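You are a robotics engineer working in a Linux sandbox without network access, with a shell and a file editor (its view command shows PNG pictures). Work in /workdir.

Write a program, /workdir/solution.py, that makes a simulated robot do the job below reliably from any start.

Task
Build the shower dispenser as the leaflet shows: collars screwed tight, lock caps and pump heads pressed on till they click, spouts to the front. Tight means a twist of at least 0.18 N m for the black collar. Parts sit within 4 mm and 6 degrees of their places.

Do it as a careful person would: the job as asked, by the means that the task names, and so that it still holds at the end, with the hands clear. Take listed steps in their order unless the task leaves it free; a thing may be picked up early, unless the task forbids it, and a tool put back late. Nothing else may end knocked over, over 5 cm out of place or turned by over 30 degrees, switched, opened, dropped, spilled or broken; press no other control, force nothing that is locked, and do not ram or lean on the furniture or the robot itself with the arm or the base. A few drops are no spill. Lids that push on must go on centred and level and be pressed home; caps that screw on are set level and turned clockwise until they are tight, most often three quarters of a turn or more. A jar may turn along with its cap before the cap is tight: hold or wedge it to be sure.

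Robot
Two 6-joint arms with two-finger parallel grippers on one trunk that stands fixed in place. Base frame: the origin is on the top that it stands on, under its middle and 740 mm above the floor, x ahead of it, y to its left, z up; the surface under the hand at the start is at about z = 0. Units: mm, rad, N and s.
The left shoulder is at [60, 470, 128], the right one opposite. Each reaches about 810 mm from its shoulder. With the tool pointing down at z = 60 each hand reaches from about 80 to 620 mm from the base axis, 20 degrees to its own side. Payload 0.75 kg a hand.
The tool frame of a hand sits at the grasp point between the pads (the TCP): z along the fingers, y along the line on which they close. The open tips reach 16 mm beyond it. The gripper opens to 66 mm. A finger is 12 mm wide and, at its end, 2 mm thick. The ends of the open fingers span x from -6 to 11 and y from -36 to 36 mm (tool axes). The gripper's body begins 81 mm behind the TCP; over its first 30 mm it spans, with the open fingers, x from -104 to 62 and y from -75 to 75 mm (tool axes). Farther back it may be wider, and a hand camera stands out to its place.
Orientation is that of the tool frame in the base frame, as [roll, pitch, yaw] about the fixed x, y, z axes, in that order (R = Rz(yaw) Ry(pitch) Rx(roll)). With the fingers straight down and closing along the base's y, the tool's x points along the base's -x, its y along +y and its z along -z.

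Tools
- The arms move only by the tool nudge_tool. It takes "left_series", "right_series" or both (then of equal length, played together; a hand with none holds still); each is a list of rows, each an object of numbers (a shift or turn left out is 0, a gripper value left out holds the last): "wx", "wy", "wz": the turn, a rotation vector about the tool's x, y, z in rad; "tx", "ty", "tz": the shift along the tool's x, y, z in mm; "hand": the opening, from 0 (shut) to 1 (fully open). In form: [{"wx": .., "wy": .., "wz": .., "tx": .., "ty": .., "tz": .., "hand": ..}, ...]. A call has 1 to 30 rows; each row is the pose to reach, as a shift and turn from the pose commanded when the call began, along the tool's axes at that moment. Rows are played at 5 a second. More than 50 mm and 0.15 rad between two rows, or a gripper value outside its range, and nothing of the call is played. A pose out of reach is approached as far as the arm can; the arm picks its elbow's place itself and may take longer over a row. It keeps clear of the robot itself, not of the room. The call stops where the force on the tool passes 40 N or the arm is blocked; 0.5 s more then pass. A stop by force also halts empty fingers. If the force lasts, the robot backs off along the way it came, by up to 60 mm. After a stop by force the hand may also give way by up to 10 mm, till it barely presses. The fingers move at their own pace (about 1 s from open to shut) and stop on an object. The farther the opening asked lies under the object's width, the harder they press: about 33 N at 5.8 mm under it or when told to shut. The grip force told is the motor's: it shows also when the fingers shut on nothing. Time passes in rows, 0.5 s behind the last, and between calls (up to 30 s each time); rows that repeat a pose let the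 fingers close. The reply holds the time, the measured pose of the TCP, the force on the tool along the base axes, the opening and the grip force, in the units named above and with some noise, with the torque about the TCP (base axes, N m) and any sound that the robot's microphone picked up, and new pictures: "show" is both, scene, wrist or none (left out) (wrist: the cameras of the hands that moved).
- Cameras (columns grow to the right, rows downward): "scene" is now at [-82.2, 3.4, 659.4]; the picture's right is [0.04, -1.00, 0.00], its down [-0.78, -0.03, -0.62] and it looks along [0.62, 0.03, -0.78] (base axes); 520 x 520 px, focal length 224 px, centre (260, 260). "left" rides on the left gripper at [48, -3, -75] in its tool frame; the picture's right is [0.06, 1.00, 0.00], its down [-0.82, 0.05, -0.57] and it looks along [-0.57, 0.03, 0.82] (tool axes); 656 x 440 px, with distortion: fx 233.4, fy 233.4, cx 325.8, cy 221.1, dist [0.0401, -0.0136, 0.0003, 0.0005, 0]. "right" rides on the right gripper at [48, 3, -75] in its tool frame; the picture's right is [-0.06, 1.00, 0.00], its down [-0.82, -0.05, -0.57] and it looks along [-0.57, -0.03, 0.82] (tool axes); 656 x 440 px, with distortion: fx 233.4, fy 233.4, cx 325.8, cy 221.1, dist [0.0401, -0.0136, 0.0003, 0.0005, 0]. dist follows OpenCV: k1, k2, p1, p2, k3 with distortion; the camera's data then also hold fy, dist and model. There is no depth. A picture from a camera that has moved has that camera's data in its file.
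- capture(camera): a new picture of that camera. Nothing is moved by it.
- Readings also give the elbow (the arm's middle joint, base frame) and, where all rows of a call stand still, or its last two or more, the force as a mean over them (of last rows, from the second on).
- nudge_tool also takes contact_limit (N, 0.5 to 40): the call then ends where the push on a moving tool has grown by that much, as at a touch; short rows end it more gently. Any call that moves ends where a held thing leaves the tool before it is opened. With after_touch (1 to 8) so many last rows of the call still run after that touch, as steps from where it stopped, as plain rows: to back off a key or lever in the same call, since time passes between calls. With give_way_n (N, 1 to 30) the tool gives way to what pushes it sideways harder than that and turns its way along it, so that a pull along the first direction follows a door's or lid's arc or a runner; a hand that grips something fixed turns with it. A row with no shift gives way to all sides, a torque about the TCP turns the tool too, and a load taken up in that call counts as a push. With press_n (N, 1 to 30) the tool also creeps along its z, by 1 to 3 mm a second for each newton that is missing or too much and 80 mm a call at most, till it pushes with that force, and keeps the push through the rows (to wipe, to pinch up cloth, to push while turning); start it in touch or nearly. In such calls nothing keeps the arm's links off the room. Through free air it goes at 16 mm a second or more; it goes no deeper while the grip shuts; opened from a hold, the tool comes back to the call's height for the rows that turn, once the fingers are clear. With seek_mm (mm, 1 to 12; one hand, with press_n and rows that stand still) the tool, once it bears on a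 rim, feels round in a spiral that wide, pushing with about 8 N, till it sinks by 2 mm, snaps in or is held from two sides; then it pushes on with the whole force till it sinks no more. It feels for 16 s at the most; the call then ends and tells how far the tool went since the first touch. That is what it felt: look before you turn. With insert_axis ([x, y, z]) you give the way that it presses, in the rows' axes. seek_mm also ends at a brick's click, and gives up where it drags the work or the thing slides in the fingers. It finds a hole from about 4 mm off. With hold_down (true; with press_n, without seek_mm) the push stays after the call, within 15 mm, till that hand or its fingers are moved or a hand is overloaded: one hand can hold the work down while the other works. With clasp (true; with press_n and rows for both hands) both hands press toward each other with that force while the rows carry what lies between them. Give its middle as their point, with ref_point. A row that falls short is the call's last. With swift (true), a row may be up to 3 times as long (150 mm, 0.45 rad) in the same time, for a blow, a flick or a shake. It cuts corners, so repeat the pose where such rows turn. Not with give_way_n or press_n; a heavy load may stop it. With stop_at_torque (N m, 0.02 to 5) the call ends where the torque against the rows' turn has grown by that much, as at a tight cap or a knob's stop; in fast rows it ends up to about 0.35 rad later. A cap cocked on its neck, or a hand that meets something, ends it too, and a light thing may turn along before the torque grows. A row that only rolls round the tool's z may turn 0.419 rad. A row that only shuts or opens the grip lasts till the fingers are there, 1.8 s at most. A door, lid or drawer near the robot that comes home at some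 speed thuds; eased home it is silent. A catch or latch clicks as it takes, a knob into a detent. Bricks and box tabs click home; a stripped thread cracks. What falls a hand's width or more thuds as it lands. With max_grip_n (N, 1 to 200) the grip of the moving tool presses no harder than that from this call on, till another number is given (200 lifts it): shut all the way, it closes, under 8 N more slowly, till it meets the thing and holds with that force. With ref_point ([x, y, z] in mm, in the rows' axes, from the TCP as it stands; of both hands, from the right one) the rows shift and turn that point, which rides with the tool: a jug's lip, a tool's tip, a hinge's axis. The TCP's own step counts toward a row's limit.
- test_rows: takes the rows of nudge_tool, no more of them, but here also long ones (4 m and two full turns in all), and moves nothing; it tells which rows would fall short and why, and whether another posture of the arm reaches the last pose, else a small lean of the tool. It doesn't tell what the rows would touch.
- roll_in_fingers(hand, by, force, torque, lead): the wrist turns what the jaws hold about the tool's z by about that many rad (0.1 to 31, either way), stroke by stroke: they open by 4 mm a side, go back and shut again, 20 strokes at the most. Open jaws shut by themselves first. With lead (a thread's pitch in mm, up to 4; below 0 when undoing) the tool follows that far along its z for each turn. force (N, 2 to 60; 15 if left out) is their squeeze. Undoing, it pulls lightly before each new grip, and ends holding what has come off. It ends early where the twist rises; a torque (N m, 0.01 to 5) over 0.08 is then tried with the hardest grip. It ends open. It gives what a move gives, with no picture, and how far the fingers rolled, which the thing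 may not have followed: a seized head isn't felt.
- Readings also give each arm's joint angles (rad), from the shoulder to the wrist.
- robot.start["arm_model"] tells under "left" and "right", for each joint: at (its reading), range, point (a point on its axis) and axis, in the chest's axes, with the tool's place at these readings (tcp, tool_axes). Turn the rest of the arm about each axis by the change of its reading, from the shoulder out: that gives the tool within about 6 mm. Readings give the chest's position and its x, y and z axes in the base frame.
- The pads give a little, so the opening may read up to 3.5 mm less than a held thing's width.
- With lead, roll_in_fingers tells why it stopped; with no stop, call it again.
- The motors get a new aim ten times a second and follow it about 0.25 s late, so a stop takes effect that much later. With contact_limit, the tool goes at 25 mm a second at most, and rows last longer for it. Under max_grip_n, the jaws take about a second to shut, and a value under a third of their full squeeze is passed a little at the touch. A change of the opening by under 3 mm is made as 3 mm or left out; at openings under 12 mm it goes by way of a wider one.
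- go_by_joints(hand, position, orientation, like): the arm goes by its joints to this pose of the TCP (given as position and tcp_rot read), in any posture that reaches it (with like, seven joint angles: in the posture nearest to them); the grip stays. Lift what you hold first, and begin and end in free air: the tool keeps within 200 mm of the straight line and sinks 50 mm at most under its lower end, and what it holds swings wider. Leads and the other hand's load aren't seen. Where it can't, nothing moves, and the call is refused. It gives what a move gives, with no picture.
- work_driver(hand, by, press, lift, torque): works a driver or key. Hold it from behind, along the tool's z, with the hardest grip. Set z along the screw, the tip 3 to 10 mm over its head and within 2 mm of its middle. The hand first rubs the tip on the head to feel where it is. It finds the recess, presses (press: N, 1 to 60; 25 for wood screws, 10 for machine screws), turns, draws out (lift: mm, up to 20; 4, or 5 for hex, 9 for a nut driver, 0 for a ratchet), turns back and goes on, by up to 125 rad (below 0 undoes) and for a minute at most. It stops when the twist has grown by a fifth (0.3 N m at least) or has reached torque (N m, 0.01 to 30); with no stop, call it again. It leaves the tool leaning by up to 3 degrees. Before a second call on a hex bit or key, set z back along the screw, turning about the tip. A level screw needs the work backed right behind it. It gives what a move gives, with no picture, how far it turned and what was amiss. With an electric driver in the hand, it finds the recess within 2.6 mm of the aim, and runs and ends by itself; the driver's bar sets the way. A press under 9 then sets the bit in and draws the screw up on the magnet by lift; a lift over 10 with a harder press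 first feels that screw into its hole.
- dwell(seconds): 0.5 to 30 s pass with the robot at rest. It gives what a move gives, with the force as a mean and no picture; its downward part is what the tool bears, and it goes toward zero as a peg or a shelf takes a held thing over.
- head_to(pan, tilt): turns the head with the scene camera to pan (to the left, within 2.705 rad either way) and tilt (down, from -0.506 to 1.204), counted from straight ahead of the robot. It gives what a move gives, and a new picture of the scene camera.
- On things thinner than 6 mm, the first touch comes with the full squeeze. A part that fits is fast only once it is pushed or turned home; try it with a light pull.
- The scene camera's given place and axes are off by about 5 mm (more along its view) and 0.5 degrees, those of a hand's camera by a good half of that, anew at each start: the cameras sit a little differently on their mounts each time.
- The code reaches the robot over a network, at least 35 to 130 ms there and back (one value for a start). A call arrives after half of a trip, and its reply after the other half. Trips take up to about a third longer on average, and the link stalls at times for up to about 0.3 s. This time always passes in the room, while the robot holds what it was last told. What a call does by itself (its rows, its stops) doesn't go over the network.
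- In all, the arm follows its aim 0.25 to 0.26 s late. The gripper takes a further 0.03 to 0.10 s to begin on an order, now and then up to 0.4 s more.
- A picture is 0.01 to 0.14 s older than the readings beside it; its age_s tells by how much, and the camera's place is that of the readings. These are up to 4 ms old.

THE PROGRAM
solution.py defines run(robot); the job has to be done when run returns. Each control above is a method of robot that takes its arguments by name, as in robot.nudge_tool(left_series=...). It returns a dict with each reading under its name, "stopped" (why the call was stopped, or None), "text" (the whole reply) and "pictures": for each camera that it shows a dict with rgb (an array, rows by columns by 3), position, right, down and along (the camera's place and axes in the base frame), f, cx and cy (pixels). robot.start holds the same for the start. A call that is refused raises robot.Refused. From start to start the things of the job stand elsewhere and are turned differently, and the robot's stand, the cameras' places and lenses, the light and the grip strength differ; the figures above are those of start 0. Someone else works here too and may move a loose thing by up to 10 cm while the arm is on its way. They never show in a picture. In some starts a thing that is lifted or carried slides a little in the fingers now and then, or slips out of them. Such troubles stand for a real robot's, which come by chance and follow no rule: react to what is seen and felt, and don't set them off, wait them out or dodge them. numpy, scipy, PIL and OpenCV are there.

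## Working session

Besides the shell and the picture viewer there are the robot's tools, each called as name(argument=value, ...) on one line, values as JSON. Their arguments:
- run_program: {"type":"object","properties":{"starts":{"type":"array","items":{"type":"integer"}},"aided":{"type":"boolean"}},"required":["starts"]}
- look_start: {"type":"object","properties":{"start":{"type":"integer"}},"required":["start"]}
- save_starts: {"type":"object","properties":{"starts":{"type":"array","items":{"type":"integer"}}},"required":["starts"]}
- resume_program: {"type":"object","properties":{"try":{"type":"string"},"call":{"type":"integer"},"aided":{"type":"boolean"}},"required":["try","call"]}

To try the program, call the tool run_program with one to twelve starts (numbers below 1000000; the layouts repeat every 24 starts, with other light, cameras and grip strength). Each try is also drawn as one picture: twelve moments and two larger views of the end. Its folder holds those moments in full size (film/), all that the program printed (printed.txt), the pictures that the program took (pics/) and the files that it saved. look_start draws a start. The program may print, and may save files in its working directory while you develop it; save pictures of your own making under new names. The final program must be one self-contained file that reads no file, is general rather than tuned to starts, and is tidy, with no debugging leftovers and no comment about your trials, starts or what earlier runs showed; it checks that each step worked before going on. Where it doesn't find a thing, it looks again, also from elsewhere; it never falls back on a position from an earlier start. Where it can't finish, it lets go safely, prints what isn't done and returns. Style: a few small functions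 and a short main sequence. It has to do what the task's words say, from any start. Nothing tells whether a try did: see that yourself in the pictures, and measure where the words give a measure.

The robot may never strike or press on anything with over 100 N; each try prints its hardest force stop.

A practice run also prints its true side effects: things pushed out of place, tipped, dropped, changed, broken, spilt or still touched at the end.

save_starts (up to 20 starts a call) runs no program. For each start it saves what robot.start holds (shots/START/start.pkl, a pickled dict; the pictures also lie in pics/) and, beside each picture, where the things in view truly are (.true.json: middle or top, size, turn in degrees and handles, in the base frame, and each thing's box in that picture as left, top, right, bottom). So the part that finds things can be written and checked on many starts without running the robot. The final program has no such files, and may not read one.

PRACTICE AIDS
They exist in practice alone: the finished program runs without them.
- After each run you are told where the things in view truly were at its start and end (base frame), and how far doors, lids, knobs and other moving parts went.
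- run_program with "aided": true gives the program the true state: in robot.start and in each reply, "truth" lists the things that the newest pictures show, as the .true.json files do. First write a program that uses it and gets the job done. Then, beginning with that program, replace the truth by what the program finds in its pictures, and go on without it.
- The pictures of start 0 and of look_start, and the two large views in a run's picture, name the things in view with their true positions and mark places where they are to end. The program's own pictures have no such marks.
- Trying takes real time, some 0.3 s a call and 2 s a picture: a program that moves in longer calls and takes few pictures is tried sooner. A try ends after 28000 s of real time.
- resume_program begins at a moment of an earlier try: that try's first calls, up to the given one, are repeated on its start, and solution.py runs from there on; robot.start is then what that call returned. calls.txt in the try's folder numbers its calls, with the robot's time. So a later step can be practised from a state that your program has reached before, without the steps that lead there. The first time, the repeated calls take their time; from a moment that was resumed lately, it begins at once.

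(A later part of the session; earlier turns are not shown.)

View /workdir/v/m.png

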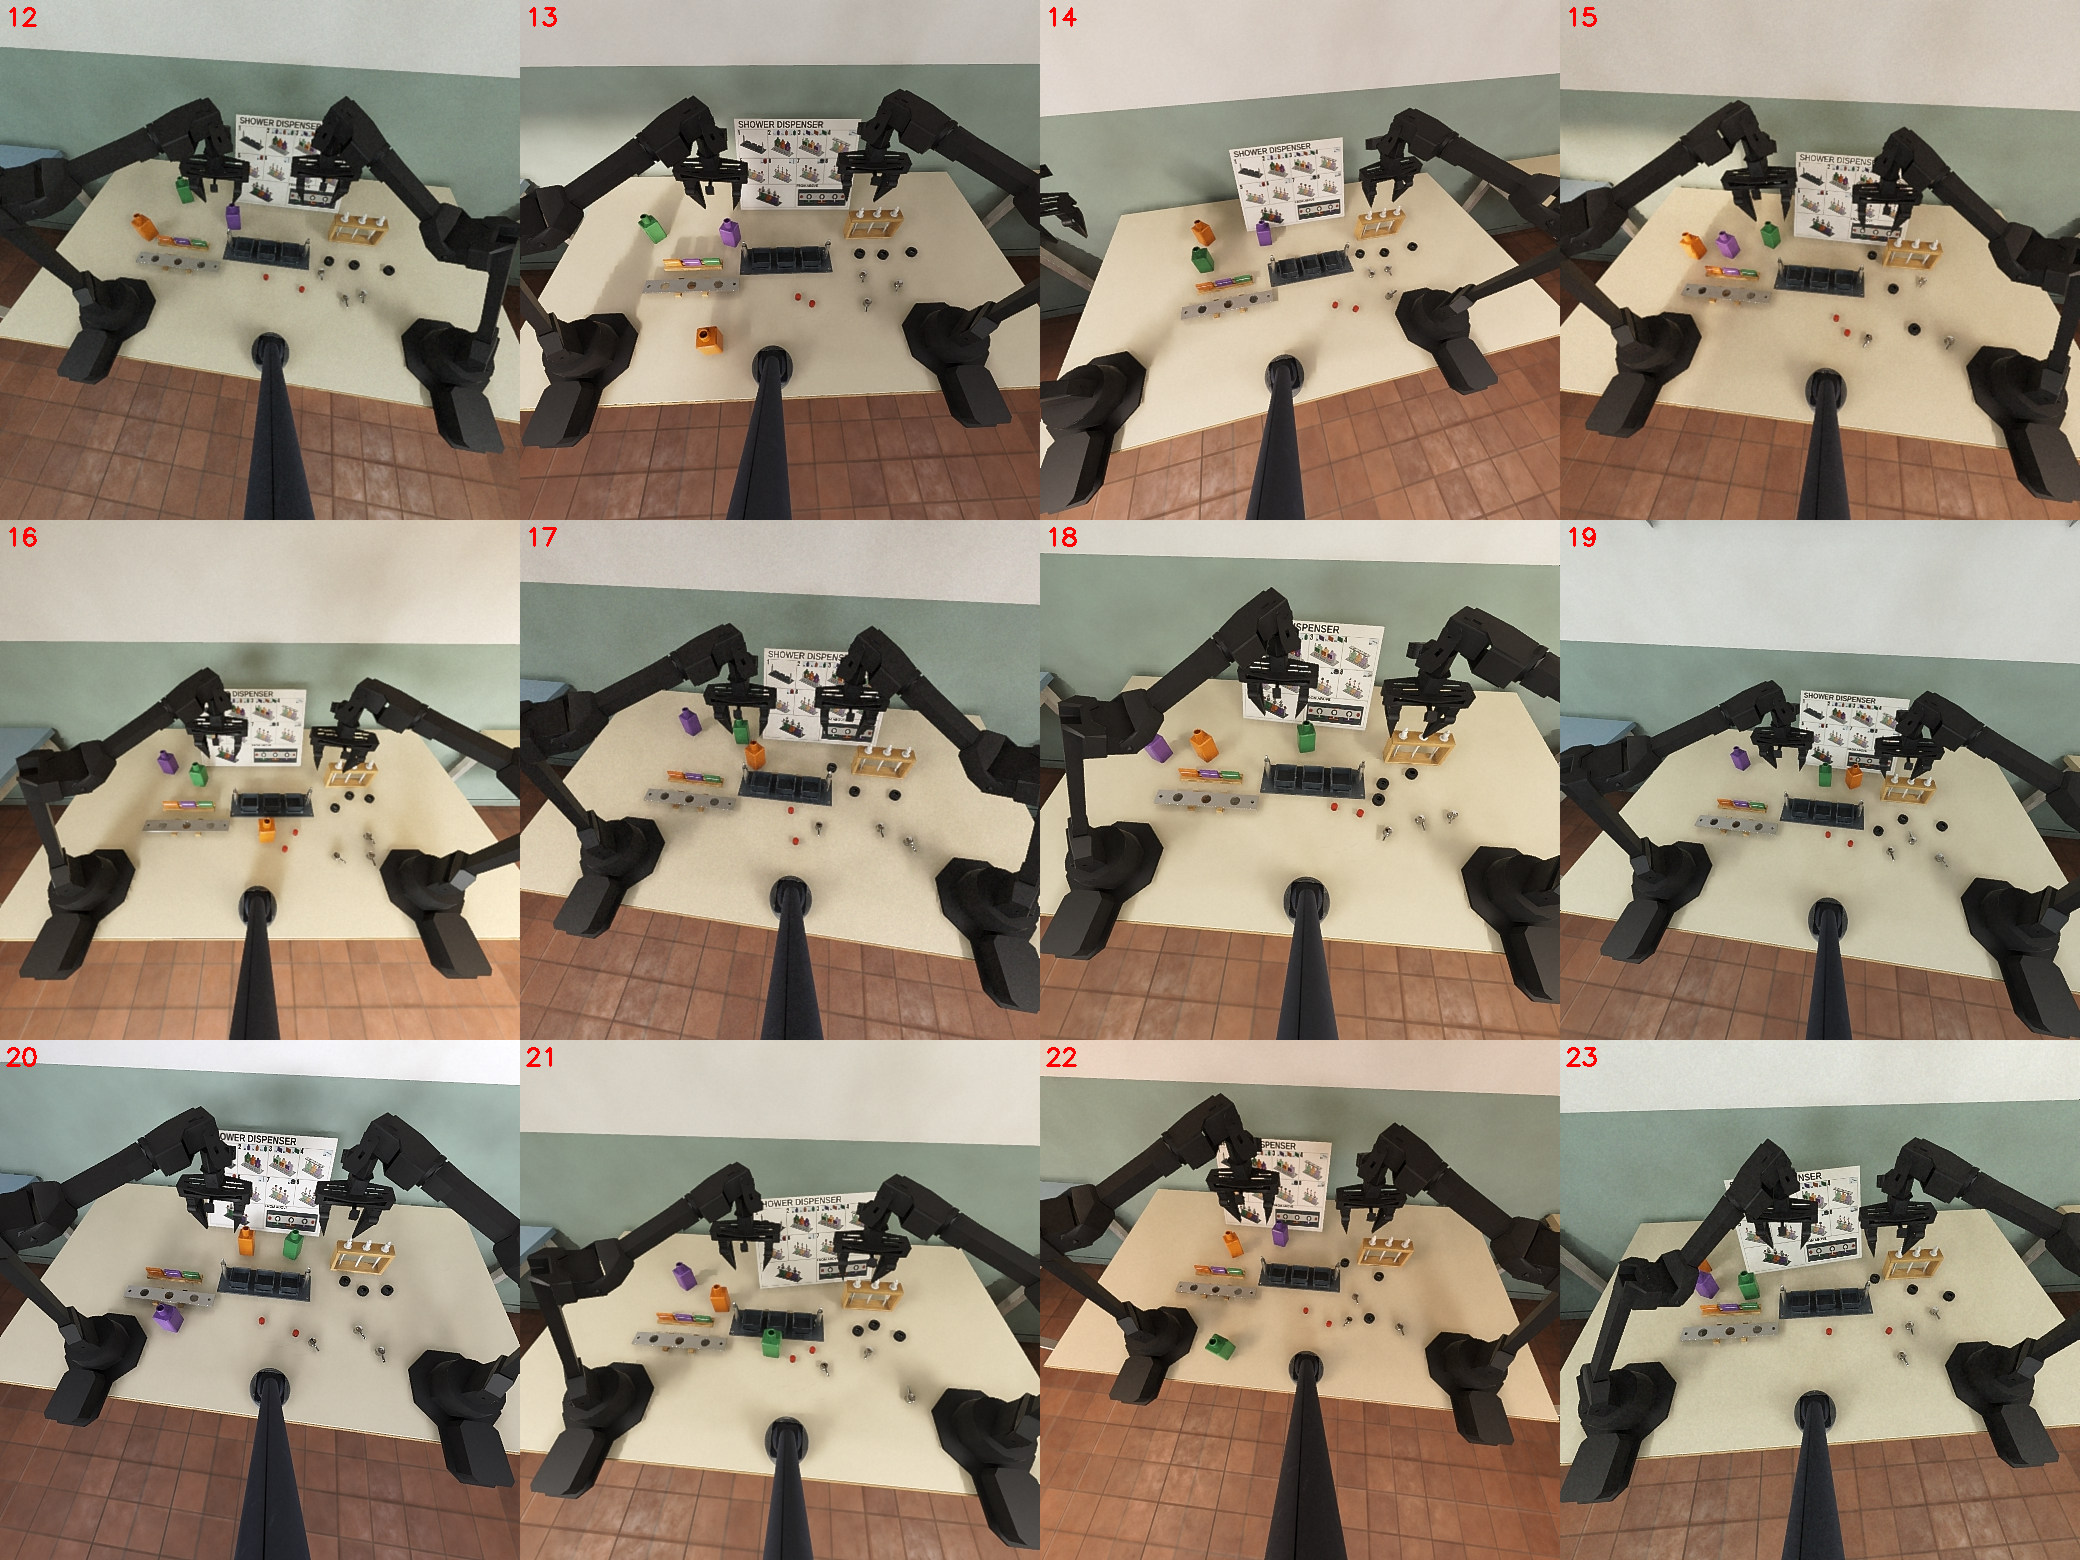

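```bash
cd /workdir; cat > z.py <<'E'
import pickle, numpy as np, cv2, sys
def load(s): return pickle.load(open(f'shots/{s}/start.pkl','rb'))
ims=[]
for s in [0,1,3,6,7,8,9,10,11,12,13,15]:
    d=load(s); im=d['pictures']['right']['rgb'][::-1,::-1].copy()
    cv2.putText(im,str(s),(5,25),0,0.8,(255,0,0),2)
    ims.append(im)
m=np.vstack([np.hstack(ims[i*3:i*3+3]) for i in range(4)])
cv2.imwrite('v/m.png',m[...,::-1])
im=load(5)['pictures']['scene']['rgb'][55:205,135:335]
cv2.imwrite('v/a.png',cv2.resize(im,None,fx=6,fy=6,interpolation=cv2.INTER_CUBIC)[...,::-1])
E
python3 z.py
```

```text
(no output)
```

View /workdir/v/m.png

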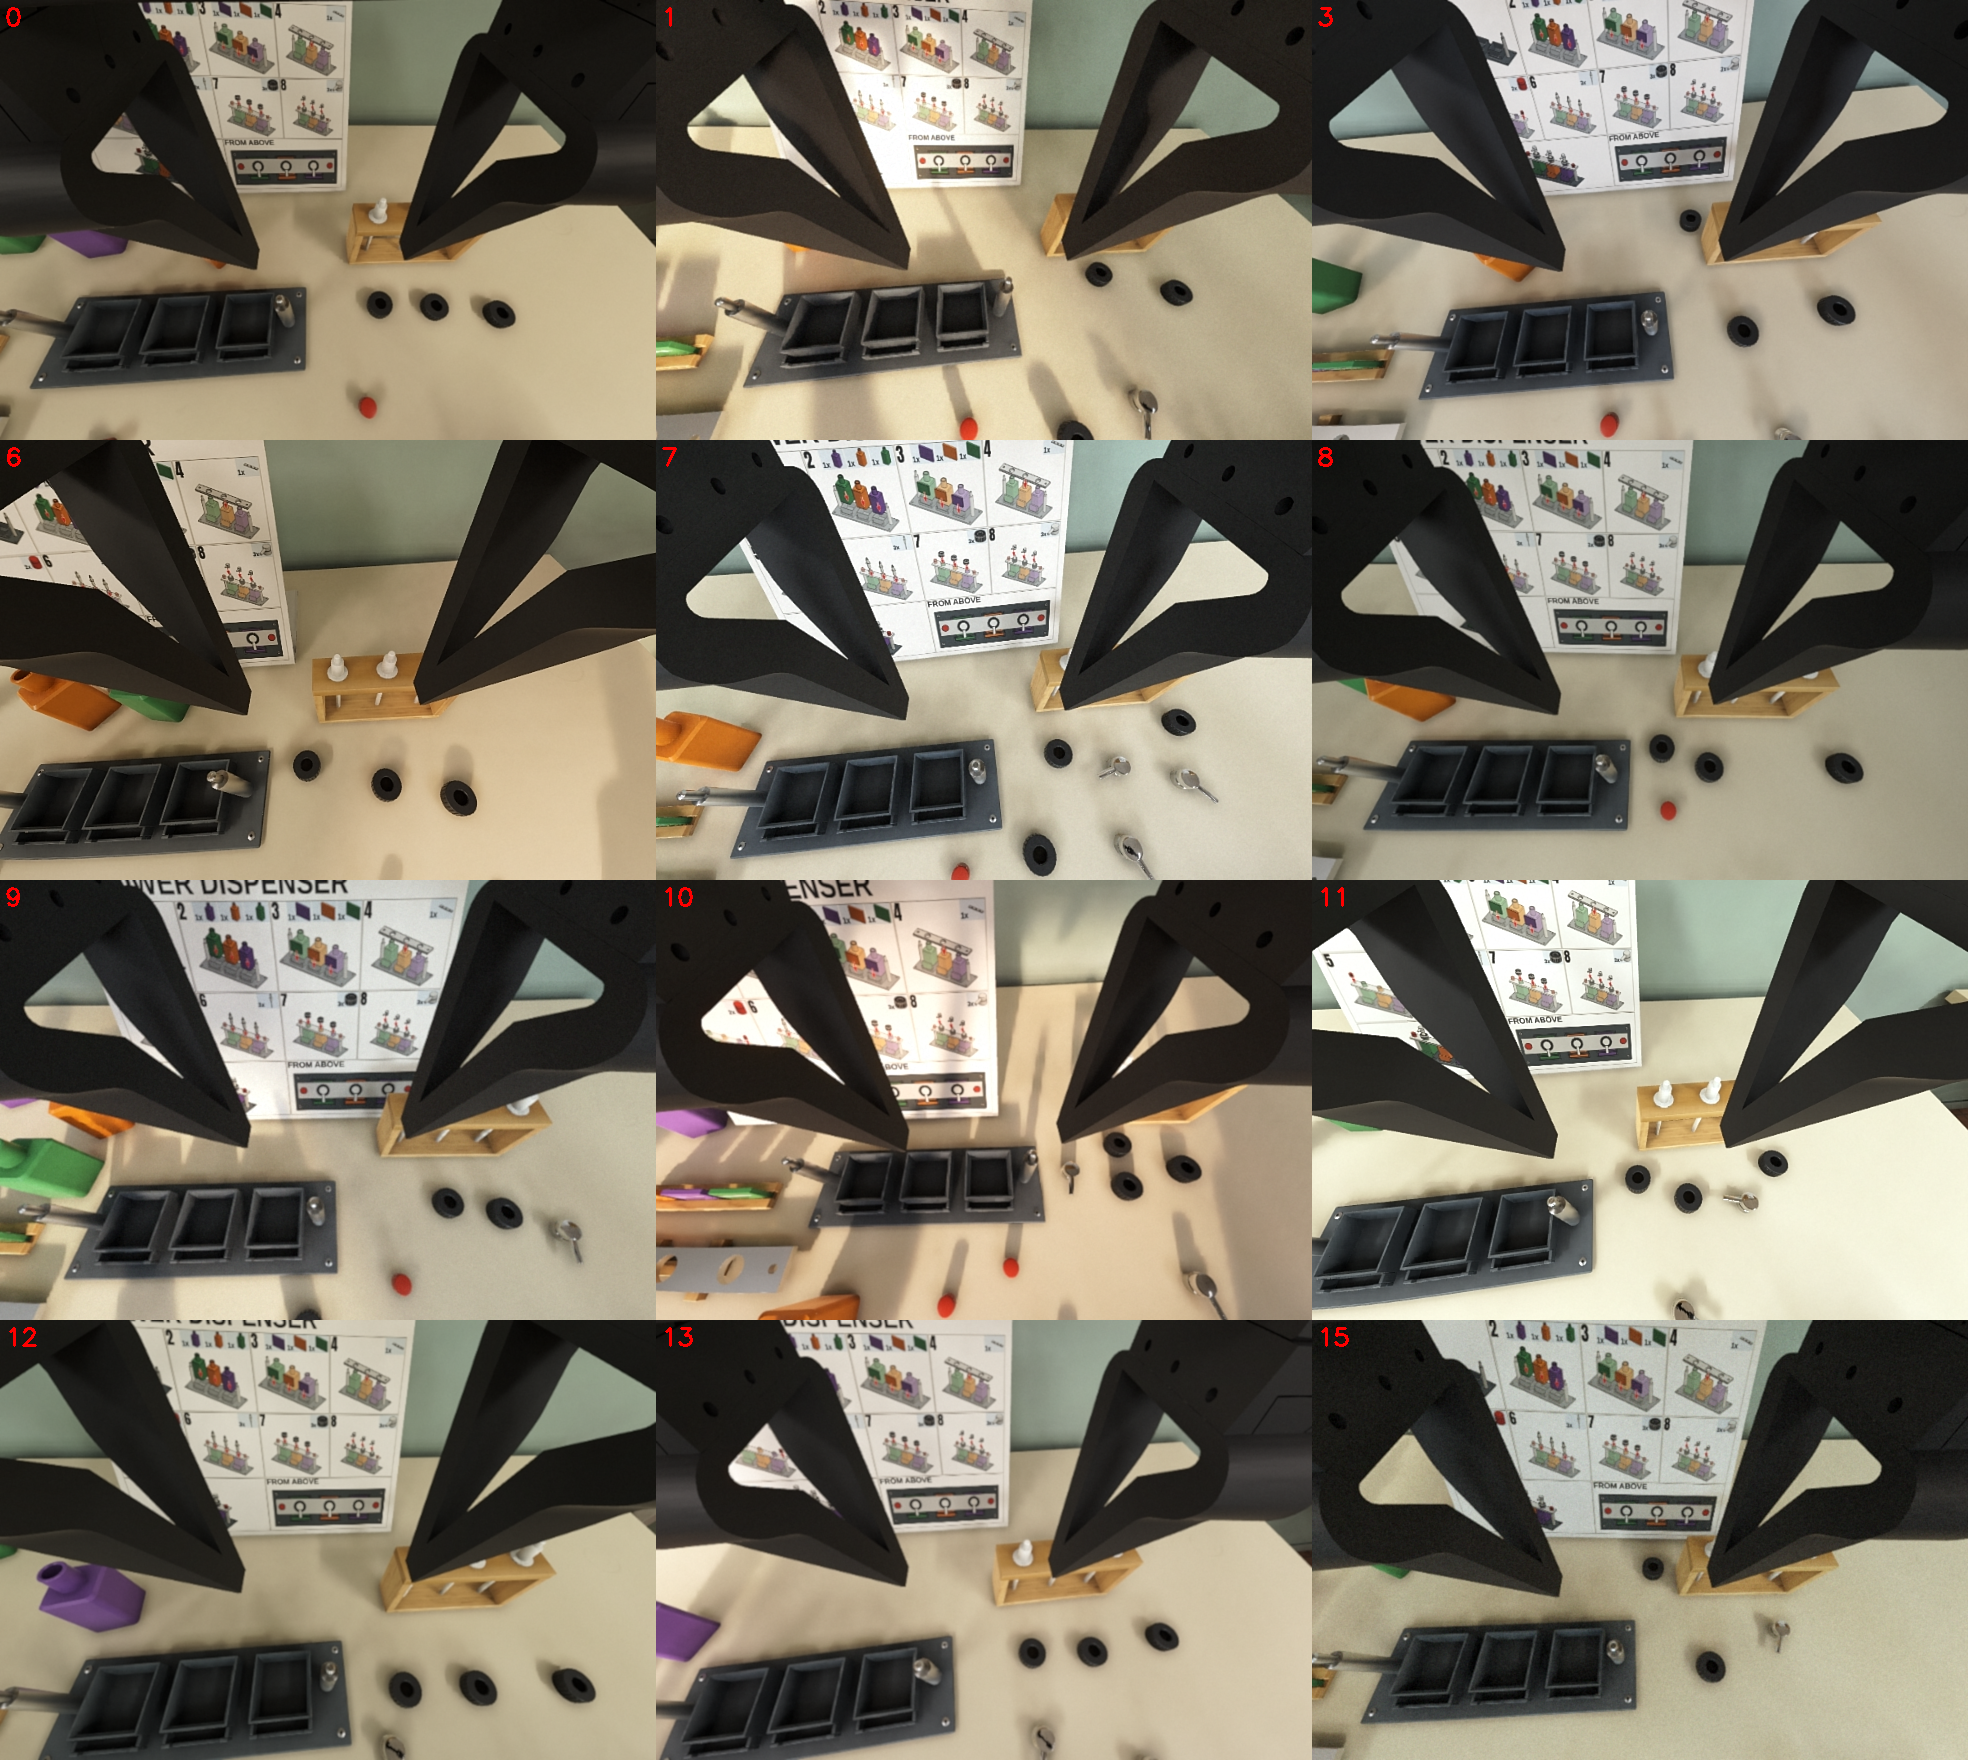

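View /workdir/v/a.png

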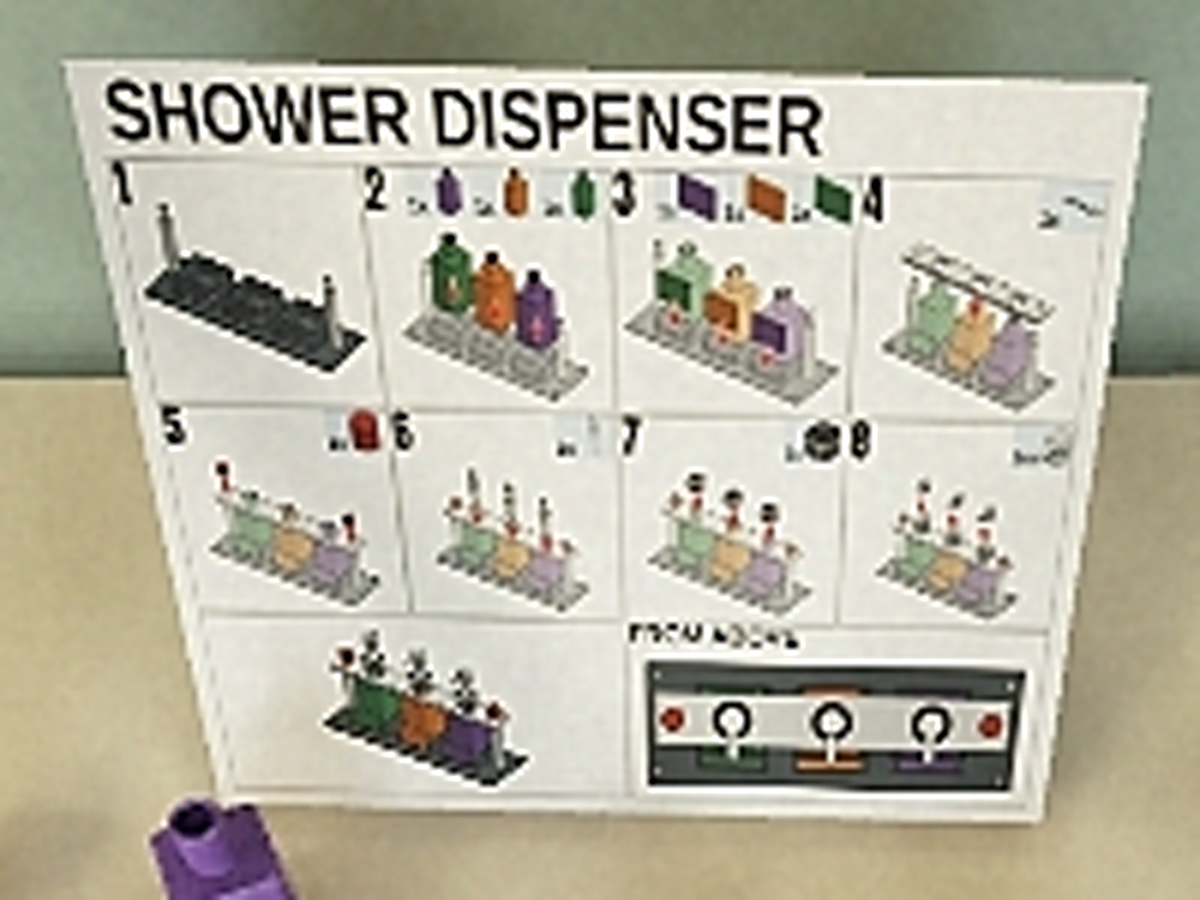

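```bash
cd /workdir; cat > lib0.py <<'E'
import numpy as np, pickle, time, cv2
from scipy.spatial.transform import Rotation as Rot
LOG=[]
def rot(rpy): return Rot.from_euler('xyz',rpy).as_matrix()
def down(yaw=0.,pitch=0.):
    return Rot.from_euler('z',yaw).as_matrix()@Rot.from_euler('y',-pitch).as_matrix()@np.diag([-1.,1,-1])
class Arm:
    def __init__(s,robot,side):
        s.r=robot; s.side=side; s.last=robot.start
        s.p=np.array(robot.start[side+'_position'],float); s.R=rot(robot.start[side+'_tcp_rot'])
    def meas(s): return np.array(s.last[s.side+'_position']),rot(s.last[s.side+'_tcp_rot'])
    def go(s,p=None,R=None,hand=None,step=30,astep=0.14,hold=0,tag='',**kw):
        p=s.p if p is None else np.array(p,float); R=s.R if R is None else R
        while True:
            d=s.R.T@(p-s.p); w=Rot.from_matrix(s.R.T@R).as_rotvec()
            n=max(1,int(np.ceil(max(np.linalg.norm(d)/step,np.linalg.norm(w)/astep))))
            m=min(n,30-hold); rows=[]
            for i in list(range(1,m+1))+[m]*hold:
                f=i/n; row=dict(zip(['tx','ty','tz','wx','wy','wz'],map(float,np.r_[d*f,w*f])))
                if hand is not None: row['hand']=hand
                rows.append(row)
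            k=dict(kw)
            if m<n: k.pop('show',None)
            t=time.time()
            s.last=s.r.nudge_tool(**{s.side+'_series':rows},**k)
            s.p=s.p+s.R@d*m/n; s.R=s.R@Rot.from_rotvec(w*m/n).as_matrix()
            mp,mR=s.meas()
            print(tag,s.side,'t',s.last['time'],'cmd',s.p.round(1),'err',(mp-s.p).round(1),np.degrees(Rot.from_matrix(mR@s.R.T).as_rotvec()).round(2),'F',s.last[s.side+'_force'],'w',s.last[s.side+'_width'],s.last['stopped'],'real %.1f'%(time.time()-t))
            LOG.append(dict(tag=tag,side=s.side,p=s.p.copy(),R=s.R.copy(),rep=s.last))
            if m==n or s.last['stopped']: return s.last
def dump(): pickle.dump(LOG,open('log.pkl','wb'))
E
cat > body.py <<'E'
def run(robot):
    L=Arm(robot,'left'); R=Arm(robot,'right')
    print(robot.start.keys())
    print(robot.start['truth'])
    L.go([300,300,250],down(),show='both',tag='a')
    print(L.last['text'])
    print(L.last.keys())
    R.go([400,-60,200],down(0,0.7),show='wrist',tag='leaflet')
    R.go([480,-60,170],down(0,0.8),show='wrist',tag='leaflet')
    R.go([330,-60,200],down(0,0.0),show='wrist',tag='base')
    R.go([330,-0,120],down(0,0.0),show='wrist',tag='base')
    R.go([270,-0,60],down(0,0.0),show='wrist',tag='base')
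    R.go([270,-0,130],down(0,0.0),tag='up')
    R.go([290,-125,130],down(0,0.0),show='wrist',tag='post')
    R.go([349,-251,130],down(0,0.0),show='wrist',tag='collar')
    R.go([349,-251,55],down(0,0.0),show='wrist',tag='collar')
    R.go([349,-251,190],down(0,0.0),show='wrist',tag='collar')
    R.go([420,-300,170],down(0,0.0),show='wrist',tag='pump')
    R.go([146,-110,120],down(0,0.0),show='wrist',tag='head')
    R.go([146,-110,50],down(0,0.0),show='wrist',tag='head')
    R.go([230,-200,50],down(0,0.0),show='wrist',tag='cap')
    R.go([230,-300,250],down(0,0.0),show='both',tag='cap')
    L.go([319,300,100],down(),show='wrist',tag='plates')
    L.go([239,291,100],down(),show='wrist',tag='bar')
    L.go([200,291,60],down(),show='wrist',tag='bar')
    L.go([300,200,170],down(),show='wrist',tag='bar')
    L.go([450,151,150],down(),show='wrist',tag='bottle')
    dump()
E
cat lib0.py body.py > solution.py
```

```text
(no output)
```

run_program(starts=[0], aided=true)

```text
start 0: the program ran to its end; ended at 34 s after 21 calls; force stops 0; side effects: none; picture: runs/004_start0/film.png
truly, at the start (base frame, mm): green dispenser bottle middle [473.0, 272.0, 53.0], turned -88.0 degrees; green name plate middle [319.0, 238.0, 22.0], turned -90.0 degrees; dip tube pump middle [434.0, -244.0, 71.0], turned -90.0 degrees; orange dispenser bottle middle [445.0, -16.0, 53.0], turned -125.0 degrees; orange name plate middle [319.0, 362.0, 22.0], turned -90.0 degrees; dip tube pump middle [434.0, -300.0, 71.0], turned -90.0 degrees; purple dispenser bottle middle [465.0, 151.0, 53.0], turned -81.0 degrees; purple name plate middle [319.0, 300.0, 22.0], turned -90.0 degrees; dip tube pump middle [434.0, -356.0, 71.0], turned -90.0 degrees; lock bar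 middle [239.0, 291.0, 16.0], turned -92.0 degrees; black collar middle [349.0, -251.0, 9.0], turned -113.0 degrees; pump head middle [146.0, -110.0, 11.0], turned -54.0 degrees; black collar middle [343.0, -327.0, 9.0], turned -87.0 degrees; pump head middle [161.0, -169.0, 11.0], turned -74.0 degrees; black collar middle [331.0, -413.0, 9.0], turned -141.0 degrees; pump head middle [127.0, -353.0, 11.0], turned -145.0 degrees
truly, at the end (base frame, mm): green dispenser bottle middle [473.0, 272.0, 53.0], turned -88.0 degrees; green name plate middle [319.0, 238.0, 22.0], turned -90.0 degrees; dip tube pump middle [434.0, -244.0, 71.0], turned -90.0 degrees; orange dispenser bottle middle [445.0, -16.0, 53.0], turned -125.0 degrees; orange name plate middle [319.0, 362.0, 22.0], turned -90.0 degrees; dip tube pump middle [434.0, -300.0, 71.0], turned -90.0 degrees; purple dispenser bottle middle [465.0, 151.0, 53.0], turned -81.0 degrees; purple name plate middle [319.0, 300.0, 22.0], turned -90.0 degrees; dip tube pump middle [434.0, -356.0, 71.0], turned -90.0 degrees; lock bar middle [239.0, 291.0, 16.0], turned -92.0 degrees; black collar middle [349.0, -251.0, 9.0], turned -113.0 degrees; pump head middle [146.0, -110.0, 11.0], turned -54.0 degrees; black collar middle [343.0, -327.0, 9.0], turned -87.0 degrees; pump head middle [161.0, -169.0, 11.0], turned -74.0 degrees; black collar middle [331.0, -413.0, 9.0], turned -141.0 degrees; pump head middle [127.0, -353.0, 11.0], turned -145.0 degrees
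n', 'chest axes', 'head pan, tilt', 'truth', 'pictures'])
leaflet right t 3.6 cmd [400. -60. 200.] err [-0.8 -1.7  6.5] [ 0.6   0.11 -0.22] F [-0.8, 0.5, 2.2] w 66.1 None real 3.0
leaflet right t 4.9 cmd [480. -60. 170.] err [-3.9 -1.3  1.4] [-0.18  0.46 -0.1 ] F [-7.6, -10.9, -1.9] w 66.1 None real 2.5
base right t 6.8 cmd [330. -60. 200.] err [ 0.  -0.1 -6.4] [-1.18  0.11  0.09] F [-4.0, -6.3, -5.7] w 66.1 None real 3.3
base right t 8.2 cmd [330.  -0. 120.] err [ 0.9 -4.5  2.1] [-0.49 -0.17  0.21] F [-8.0, -15.6, -3.7] w 66.1 None real 2.5
base right t 9.4 cmd [270.  -0.  60.] err [  2.2  -2.  -16.1] [-1.87  0.4   0.1 ] F [7.2, 14.6, -1.2] w 66.1 None real 3.1
up right t 10.7 cmd [270.   0. 130.] err [  0.4  -3.2 -21.6] [-2.33  0.57  0.1 ] F [-0.9, -1.3, -5.8] w 66.1 None real 1.6
post right t 12.3 cmd [ 290. -125.  130.] err [ 0.3  2.6 -8.4] [-1.18  0.29  0.09] F [5.8, 10.8, 0.5] w 66.1 None real 3.1
collar right t 13.9 cmd [ 349. -251.  130.] err [-0.6  2.7 -6. ] [-0.61  0.69  0.21] F [8.1, 6.5, 1.4] w 66.1 None real 3.1
collar right t 15.1 cmd [ 349. -251.   55.] err [1.1 3.  7.7] [ 0.61 -0.8   0.1 ] F [0.6, 2.9, 4.3] w 66.1 None real 2.9
collar right t 16.8 cmd [ 349. -251.  190.] err [ -0.8   0.8 -10.8] [-0.89  1.2   0.1 ] F [-0.6, 0.3, -6.0] w 66.1 None real 2.7
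pump right t 18.0 cmd [ 420. -300.  170.] err [-4.2 -1.1  1.6] [0.09 0.06 0.09] F [-9.0, -4.2, -3.2] w 66.1 None real 2.1
head right t 21.0 cmd [ 146. -110.  120.] err [ 1.1 -5.8  1. ] [-0.32 -0.52  0.03] F [-1.6, -8.8, -1.4] w 66.1 None real 4.7
head right t 22.2 cmd [ 146. -110.   50.] err [2.3 1.9 6.5] [ 0.72 -0.69  0.1 ] F [0.7, 2.2, 4.2] w 66.1 None real 2.3
cap right t 23.8 cmd [ 230. -200.   50.] err [-0.4  1.9 -4.3] [-0.89 -0.    0.21] F [4.2, 8.1, -1.6] w 66.1 None real 2.6
cap right t 26.1 cmd [ 230. -300.  250.] err [-1.2  0.7 -7.4] [-0.78  0.52  0.09] F [-0.1, 1.7, -5.4] w 66.1 None real 3.8
plates left t 27.9 cmd [319. 300. 100.] err [-0.1 -1.9  6.6] [-0.72 -0.63 -0.1 ] F [0.5, -1.0, 4.0] w 66.1 None real 3.0
bar left t 29.1 cmd [239. 291. 100.] err [ 1.5 -0.4 -1.3] [-0.03  0.4   0.03] F [5.9, -4.8, 0.1] w 66.1 None real 2.3
bar left t 30.1 cmd [200. 291.  60.] err [ 1.7 -2.3  1.3] [-0.15  0.   -0.03] F [3.0, -3.6, 0.4] w 66.1 None real 2.1
bar left t 32.0 cmd [300. 200. 170.] err [-2.3  1.4  1.2] [-0.26 -0.4  -0.09] F [-5.5, 4.4, -3.4] w 66.1 None real 3.4
bottle left t 33.8 cmd [450. 151. 150.] err [-2.1 -0.   3.1] [-0.21 -0.11 -0.09] F [-9.6, 7.0, -3.9] w 66.1 None real 3.3
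```

```bash
cd /workdir; ls runs/004_start0 runs/004_start0/*/; head -c 5000 runs/004_start0/printed.txt | cut -c1-700; cat runs/004_start0/calls.txt | head -5 | cut -c1-300
```

```text
runs/004_start0:
calls.txt
film
film.png
log.pkl
pics
printed.txt
solution.py

runs/004_start0/film/:
00_0s.png
01_2s.png
02_2s.png
03_8s.png
04_14s.png
05_14s.png
06_21s.png
07_21s.png
08_26s.png
09_32s.png
10_32s.png
11_34s.png

runs/004_start0/pics/:
000_left.json
000_left.png
000_right.json
000_right.png
000_scene.json
000_scene.png
001_left.json
001_left.png
001_scene.json
001_scene.png
002_right.json
002_right.png
003_right.json
003_right.png
004_right.json
004_right.png
005_right.json
005_right.png
007_right.json
007_right.png
009_right.json
009_right.png
010_right.json
010_right.png
012_right.json
012_right.png
013_right.json
013_right.png
014_right.json
014_right.png
015_right.json
015_right.png
017_right.json
017_right.png
018_right.json
018_right.png
019_right.json
019_right.png
019_scene.json
019_scene.png
020_left.json
020_left.png
021_left.json
021_left.png
022_left.json
022_left.png
023_left.json
023_left.png
025_left.json
025_left.png
dict_keys(['stopped', 'text', 'time', 'left_position', 'left_tcp_rot', 'left_force', 'left_ft_torque', 'left_width', 'left_grip_force', 'left_joint angles', 'left_elbow', 'right_position', 'right_tcp_rot', 'right_force', 'right_ft_torque', 'right_width', 'right_grip_force', 'right_joint angles', 'right_elbow', 'chest position', 'chest axes', 'head pan, tilt', 'truth', 'pictures', 'arm_model'])
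[{'name': 'green dispenser bottle', 'centre': [473.0, 272.0, 53.0], 'size': [50.0, 50.0, 106.0], 'yaw': -88.0, 'tilt': 0, 'foot_top_z': [0.0, 106.0]}, {'name': 'green name plate', 'centre': [319.0, 238.0, 22.0], 'size': [52.0, 7.0, 36.0], 'yaw': -90.0, 'tilt': 0, 'foot_top_z': [4.0, 40.0]}, {'name': 'dip tube pump', 'centre': [434.0, -244.0, 71.0], 'size': [24.0, 24.0, 125.0], 'yaw': -90.0, 'tilt': 0, 'foot_top_z': [8.0, 133.0]}, {'name': 'orange dispenser bottle', 'centre': [445.0, -16.0, 53.0], 'size': [50.0, 50.0, 106.0], 'yaw': -125.0, 'tilt': 0, 'foot_top_z': [0.0, 106.0]}, {'name': 'orange name plate', 'centre': [319.0, 362.0, 22.0], 'size': [52.0, 7.0, 36.0], 'yaw': -90.0, 'tilt': 0, 
a left t 1.8 cmd [300. 300. 250.] err [ 1.3 -1.4 -1.7] [ 0.09  0.52 -0.09] F [5.5, -4.9, 4.0] w 66.1 None real 3.8
time: 1.8
left_position: [301.3, 298.6, 248.3]
left_tcp_rot: [3.14, -0.009, 3.14]
left_force: [5.5, -4.9, 4.0]
left_ft_torque: [0.14, 0.1, 0.01]
left_width: 66.1
left_grip_force: 0.0
left_joint angles: [0.616, -0.202, 0.0, 1.726, 0.003, 1.627, 0.613]
left_elbow: [58.1, 471.0, 434.0]
right_position: [312.2, -167.2, 257.6]
right_tcp_rot: [-3.135, -0.007, -3.14]
right_force: [3.0, 3.7, 4.0]
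right_ft_torque: [-0.12, 0.17, 0.03]
right_width: 66.1
right_grip_force: 0.0
right_joint angles: [0.876, 0.134, 0.0, 1.304, 0.002, 1.716, 0.873]
right_elbow: [123.0, -394.0, 417.0]
left joints allow a turn about the tool's z of: [3.665, -2.443]
chest position: [0.1, 0.1, 127.9]
chest axes: [[1.0, 0.0, 0.0], [0.0, 1.0, 0.0], [0.0, 0.0, 1.0]]
head pan, tilt: [0.044, 0.899]
dict_keys(['stopped', 'text', 'time', 'left_position', 'left_tcp_rot', 'left_force', 'left_ft_torque', 'left_width', 'left_grip_force', 'left_joint angles', 'left_elbow', 'right_position', 'right_tcp_rot', 'right_force', 'right_ft_torque', 'right_width', 'right_grip_force', 'right_joint angles', 'right_elbow', "left joints allow a turn about the tool's z of", 'chest position', 'chest axes', 'head pan, tilt', 'truth', 'pictures'])
leaflet right t 3.6 cmd [400. -60. 200.] err [-0.8 -1.7  6.5] [ 0.6   0.11 -0.22] F [-0.8, 0.5, 2.2] w 66.1 None real 3.0
leaflet right t 4.9 cmd [480. -60. 170.] err [-3.9 -1.3  1.4] [-0.18  0.46 -0.1 ] F [-7.6, -10.9, -1.9] w 66.1 None real 2.5
base right t 6.8 cmd [330. -60. 200.] err [ 0.  -0.1 -6.4] [-1.18  0.11  0.09] F [-4.0, -6.3, -5.7] w 66.1 None real 3.3
base right t 8.2 cmd [330.  -0. 120.] err [ 0.9 -4.5  2.1] [-0.49 -0.17  0.21] F [-8.0, -15.6, -3.7] w 66.1 None real 2.5
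base right t 9.4 cmd [270.  -0.  60.] err [  2.2  -2.  -16.1] [-1.87  0.4   0.1 ] F [7.2, 14.6, -1.2] w 66.1 None real 3.1
up right t 10.7 cmd [270.   0. 130.] err [  0.4  -3.2 -21.6] [-2.33  0.57  0.1 ] F [-0.9, -1.3, -5.8] w 66.1 None real 1.6
post right t 12.3 cmd [ 290. -125.  130.] err [ 0.3  2.6 -8.4] [-1.18  0.29  0.09] F [5.8, 10.8, 0.5] w 66.1 None real 3.1
collar right t 13.9 cmd [ 349. -251.  130.] err [-0.6  2.7 -6. ] [-0.61  0.69  0.21] F [8.1, 6.5, 1.4] w 66.1 None real 3.1
collar right t 15.1 cmd [ 349. -251.   55
1 1.8 s nudge_tool
2 3.6 s nudge_tool
3 4.9 s nudge_tool
4 6.8 s nudge_tool
5 8.2 s nudge_tool
```

View /workdir/runs/004_start0/film.png

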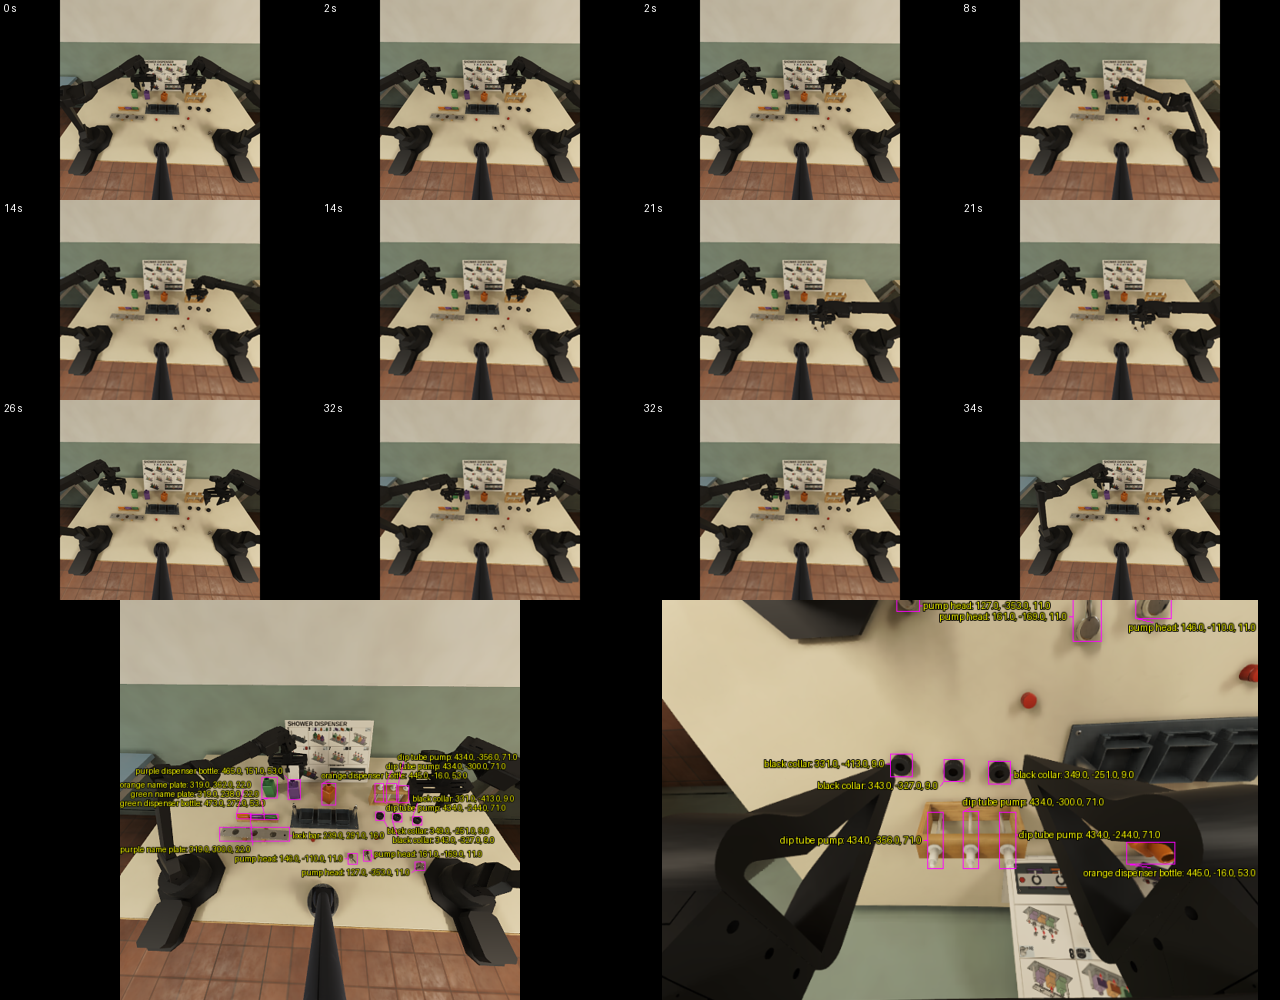

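```bash
cd /workdir; cat > show.py <<'E'
import sys,cv2,numpy as np,glob,os
# show.py run out cols scale ids...
run,out,cols,sc=sys.argv[1],sys.argv[2],int(sys.argv[3]),float(sys.argv[4])
d=run if os.path.isdir(run) else glob.glob(f'runs/{run}*')[0]
ims=[]
for i in sys.argv[5:]:
    crop=None
    if ':' in i:
        i,c=i.split(':'); crop=list(map(int,c.split(',')))
    fs=sorted(glob.glob(f'{d}/pics/{i}*.png'))
    for f in fs:
        im=cv2.imread(f)
        if 'scene' not in f: im=im[::-1,::-1]
        if crop: im=im[crop[1]:crop[3],crop[0]:crop[2]]
        im=cv2.resize(im,None,fx=sc,fy=sc,interpolation=cv2.INTER_CUBIC)
        cv2.putText(im,os.path.basename(f)[:-4],(5,20),0,0.6,(0,0,255),2); ims.append(im)
H=max(i.shape[0] for i in ims);W=max(i.shape[1] for i in ims)
ims=[cv2.copyMakeBorder(i,0,H-i.shape[0],0,W-i.shape[1],cv2.BORDER_CONSTANT) for i in ims]
while len(ims)%cols: ims.append(ims[0]*0)
cv2.imwrite(f'v/{out}.png',np.vstack([np.hstack(ims[i:i+cols]) for i in range(0,len(ims),cols)]))
E
python3 show.py 004 a 2 1.5 002 003 004 005 007 009; python3 show.py 004 b 2 1.5 012 014 015 017 018 020; python3 show.py 004 c 2 1.5 021 022 023 025
```

```text
(no output)
```

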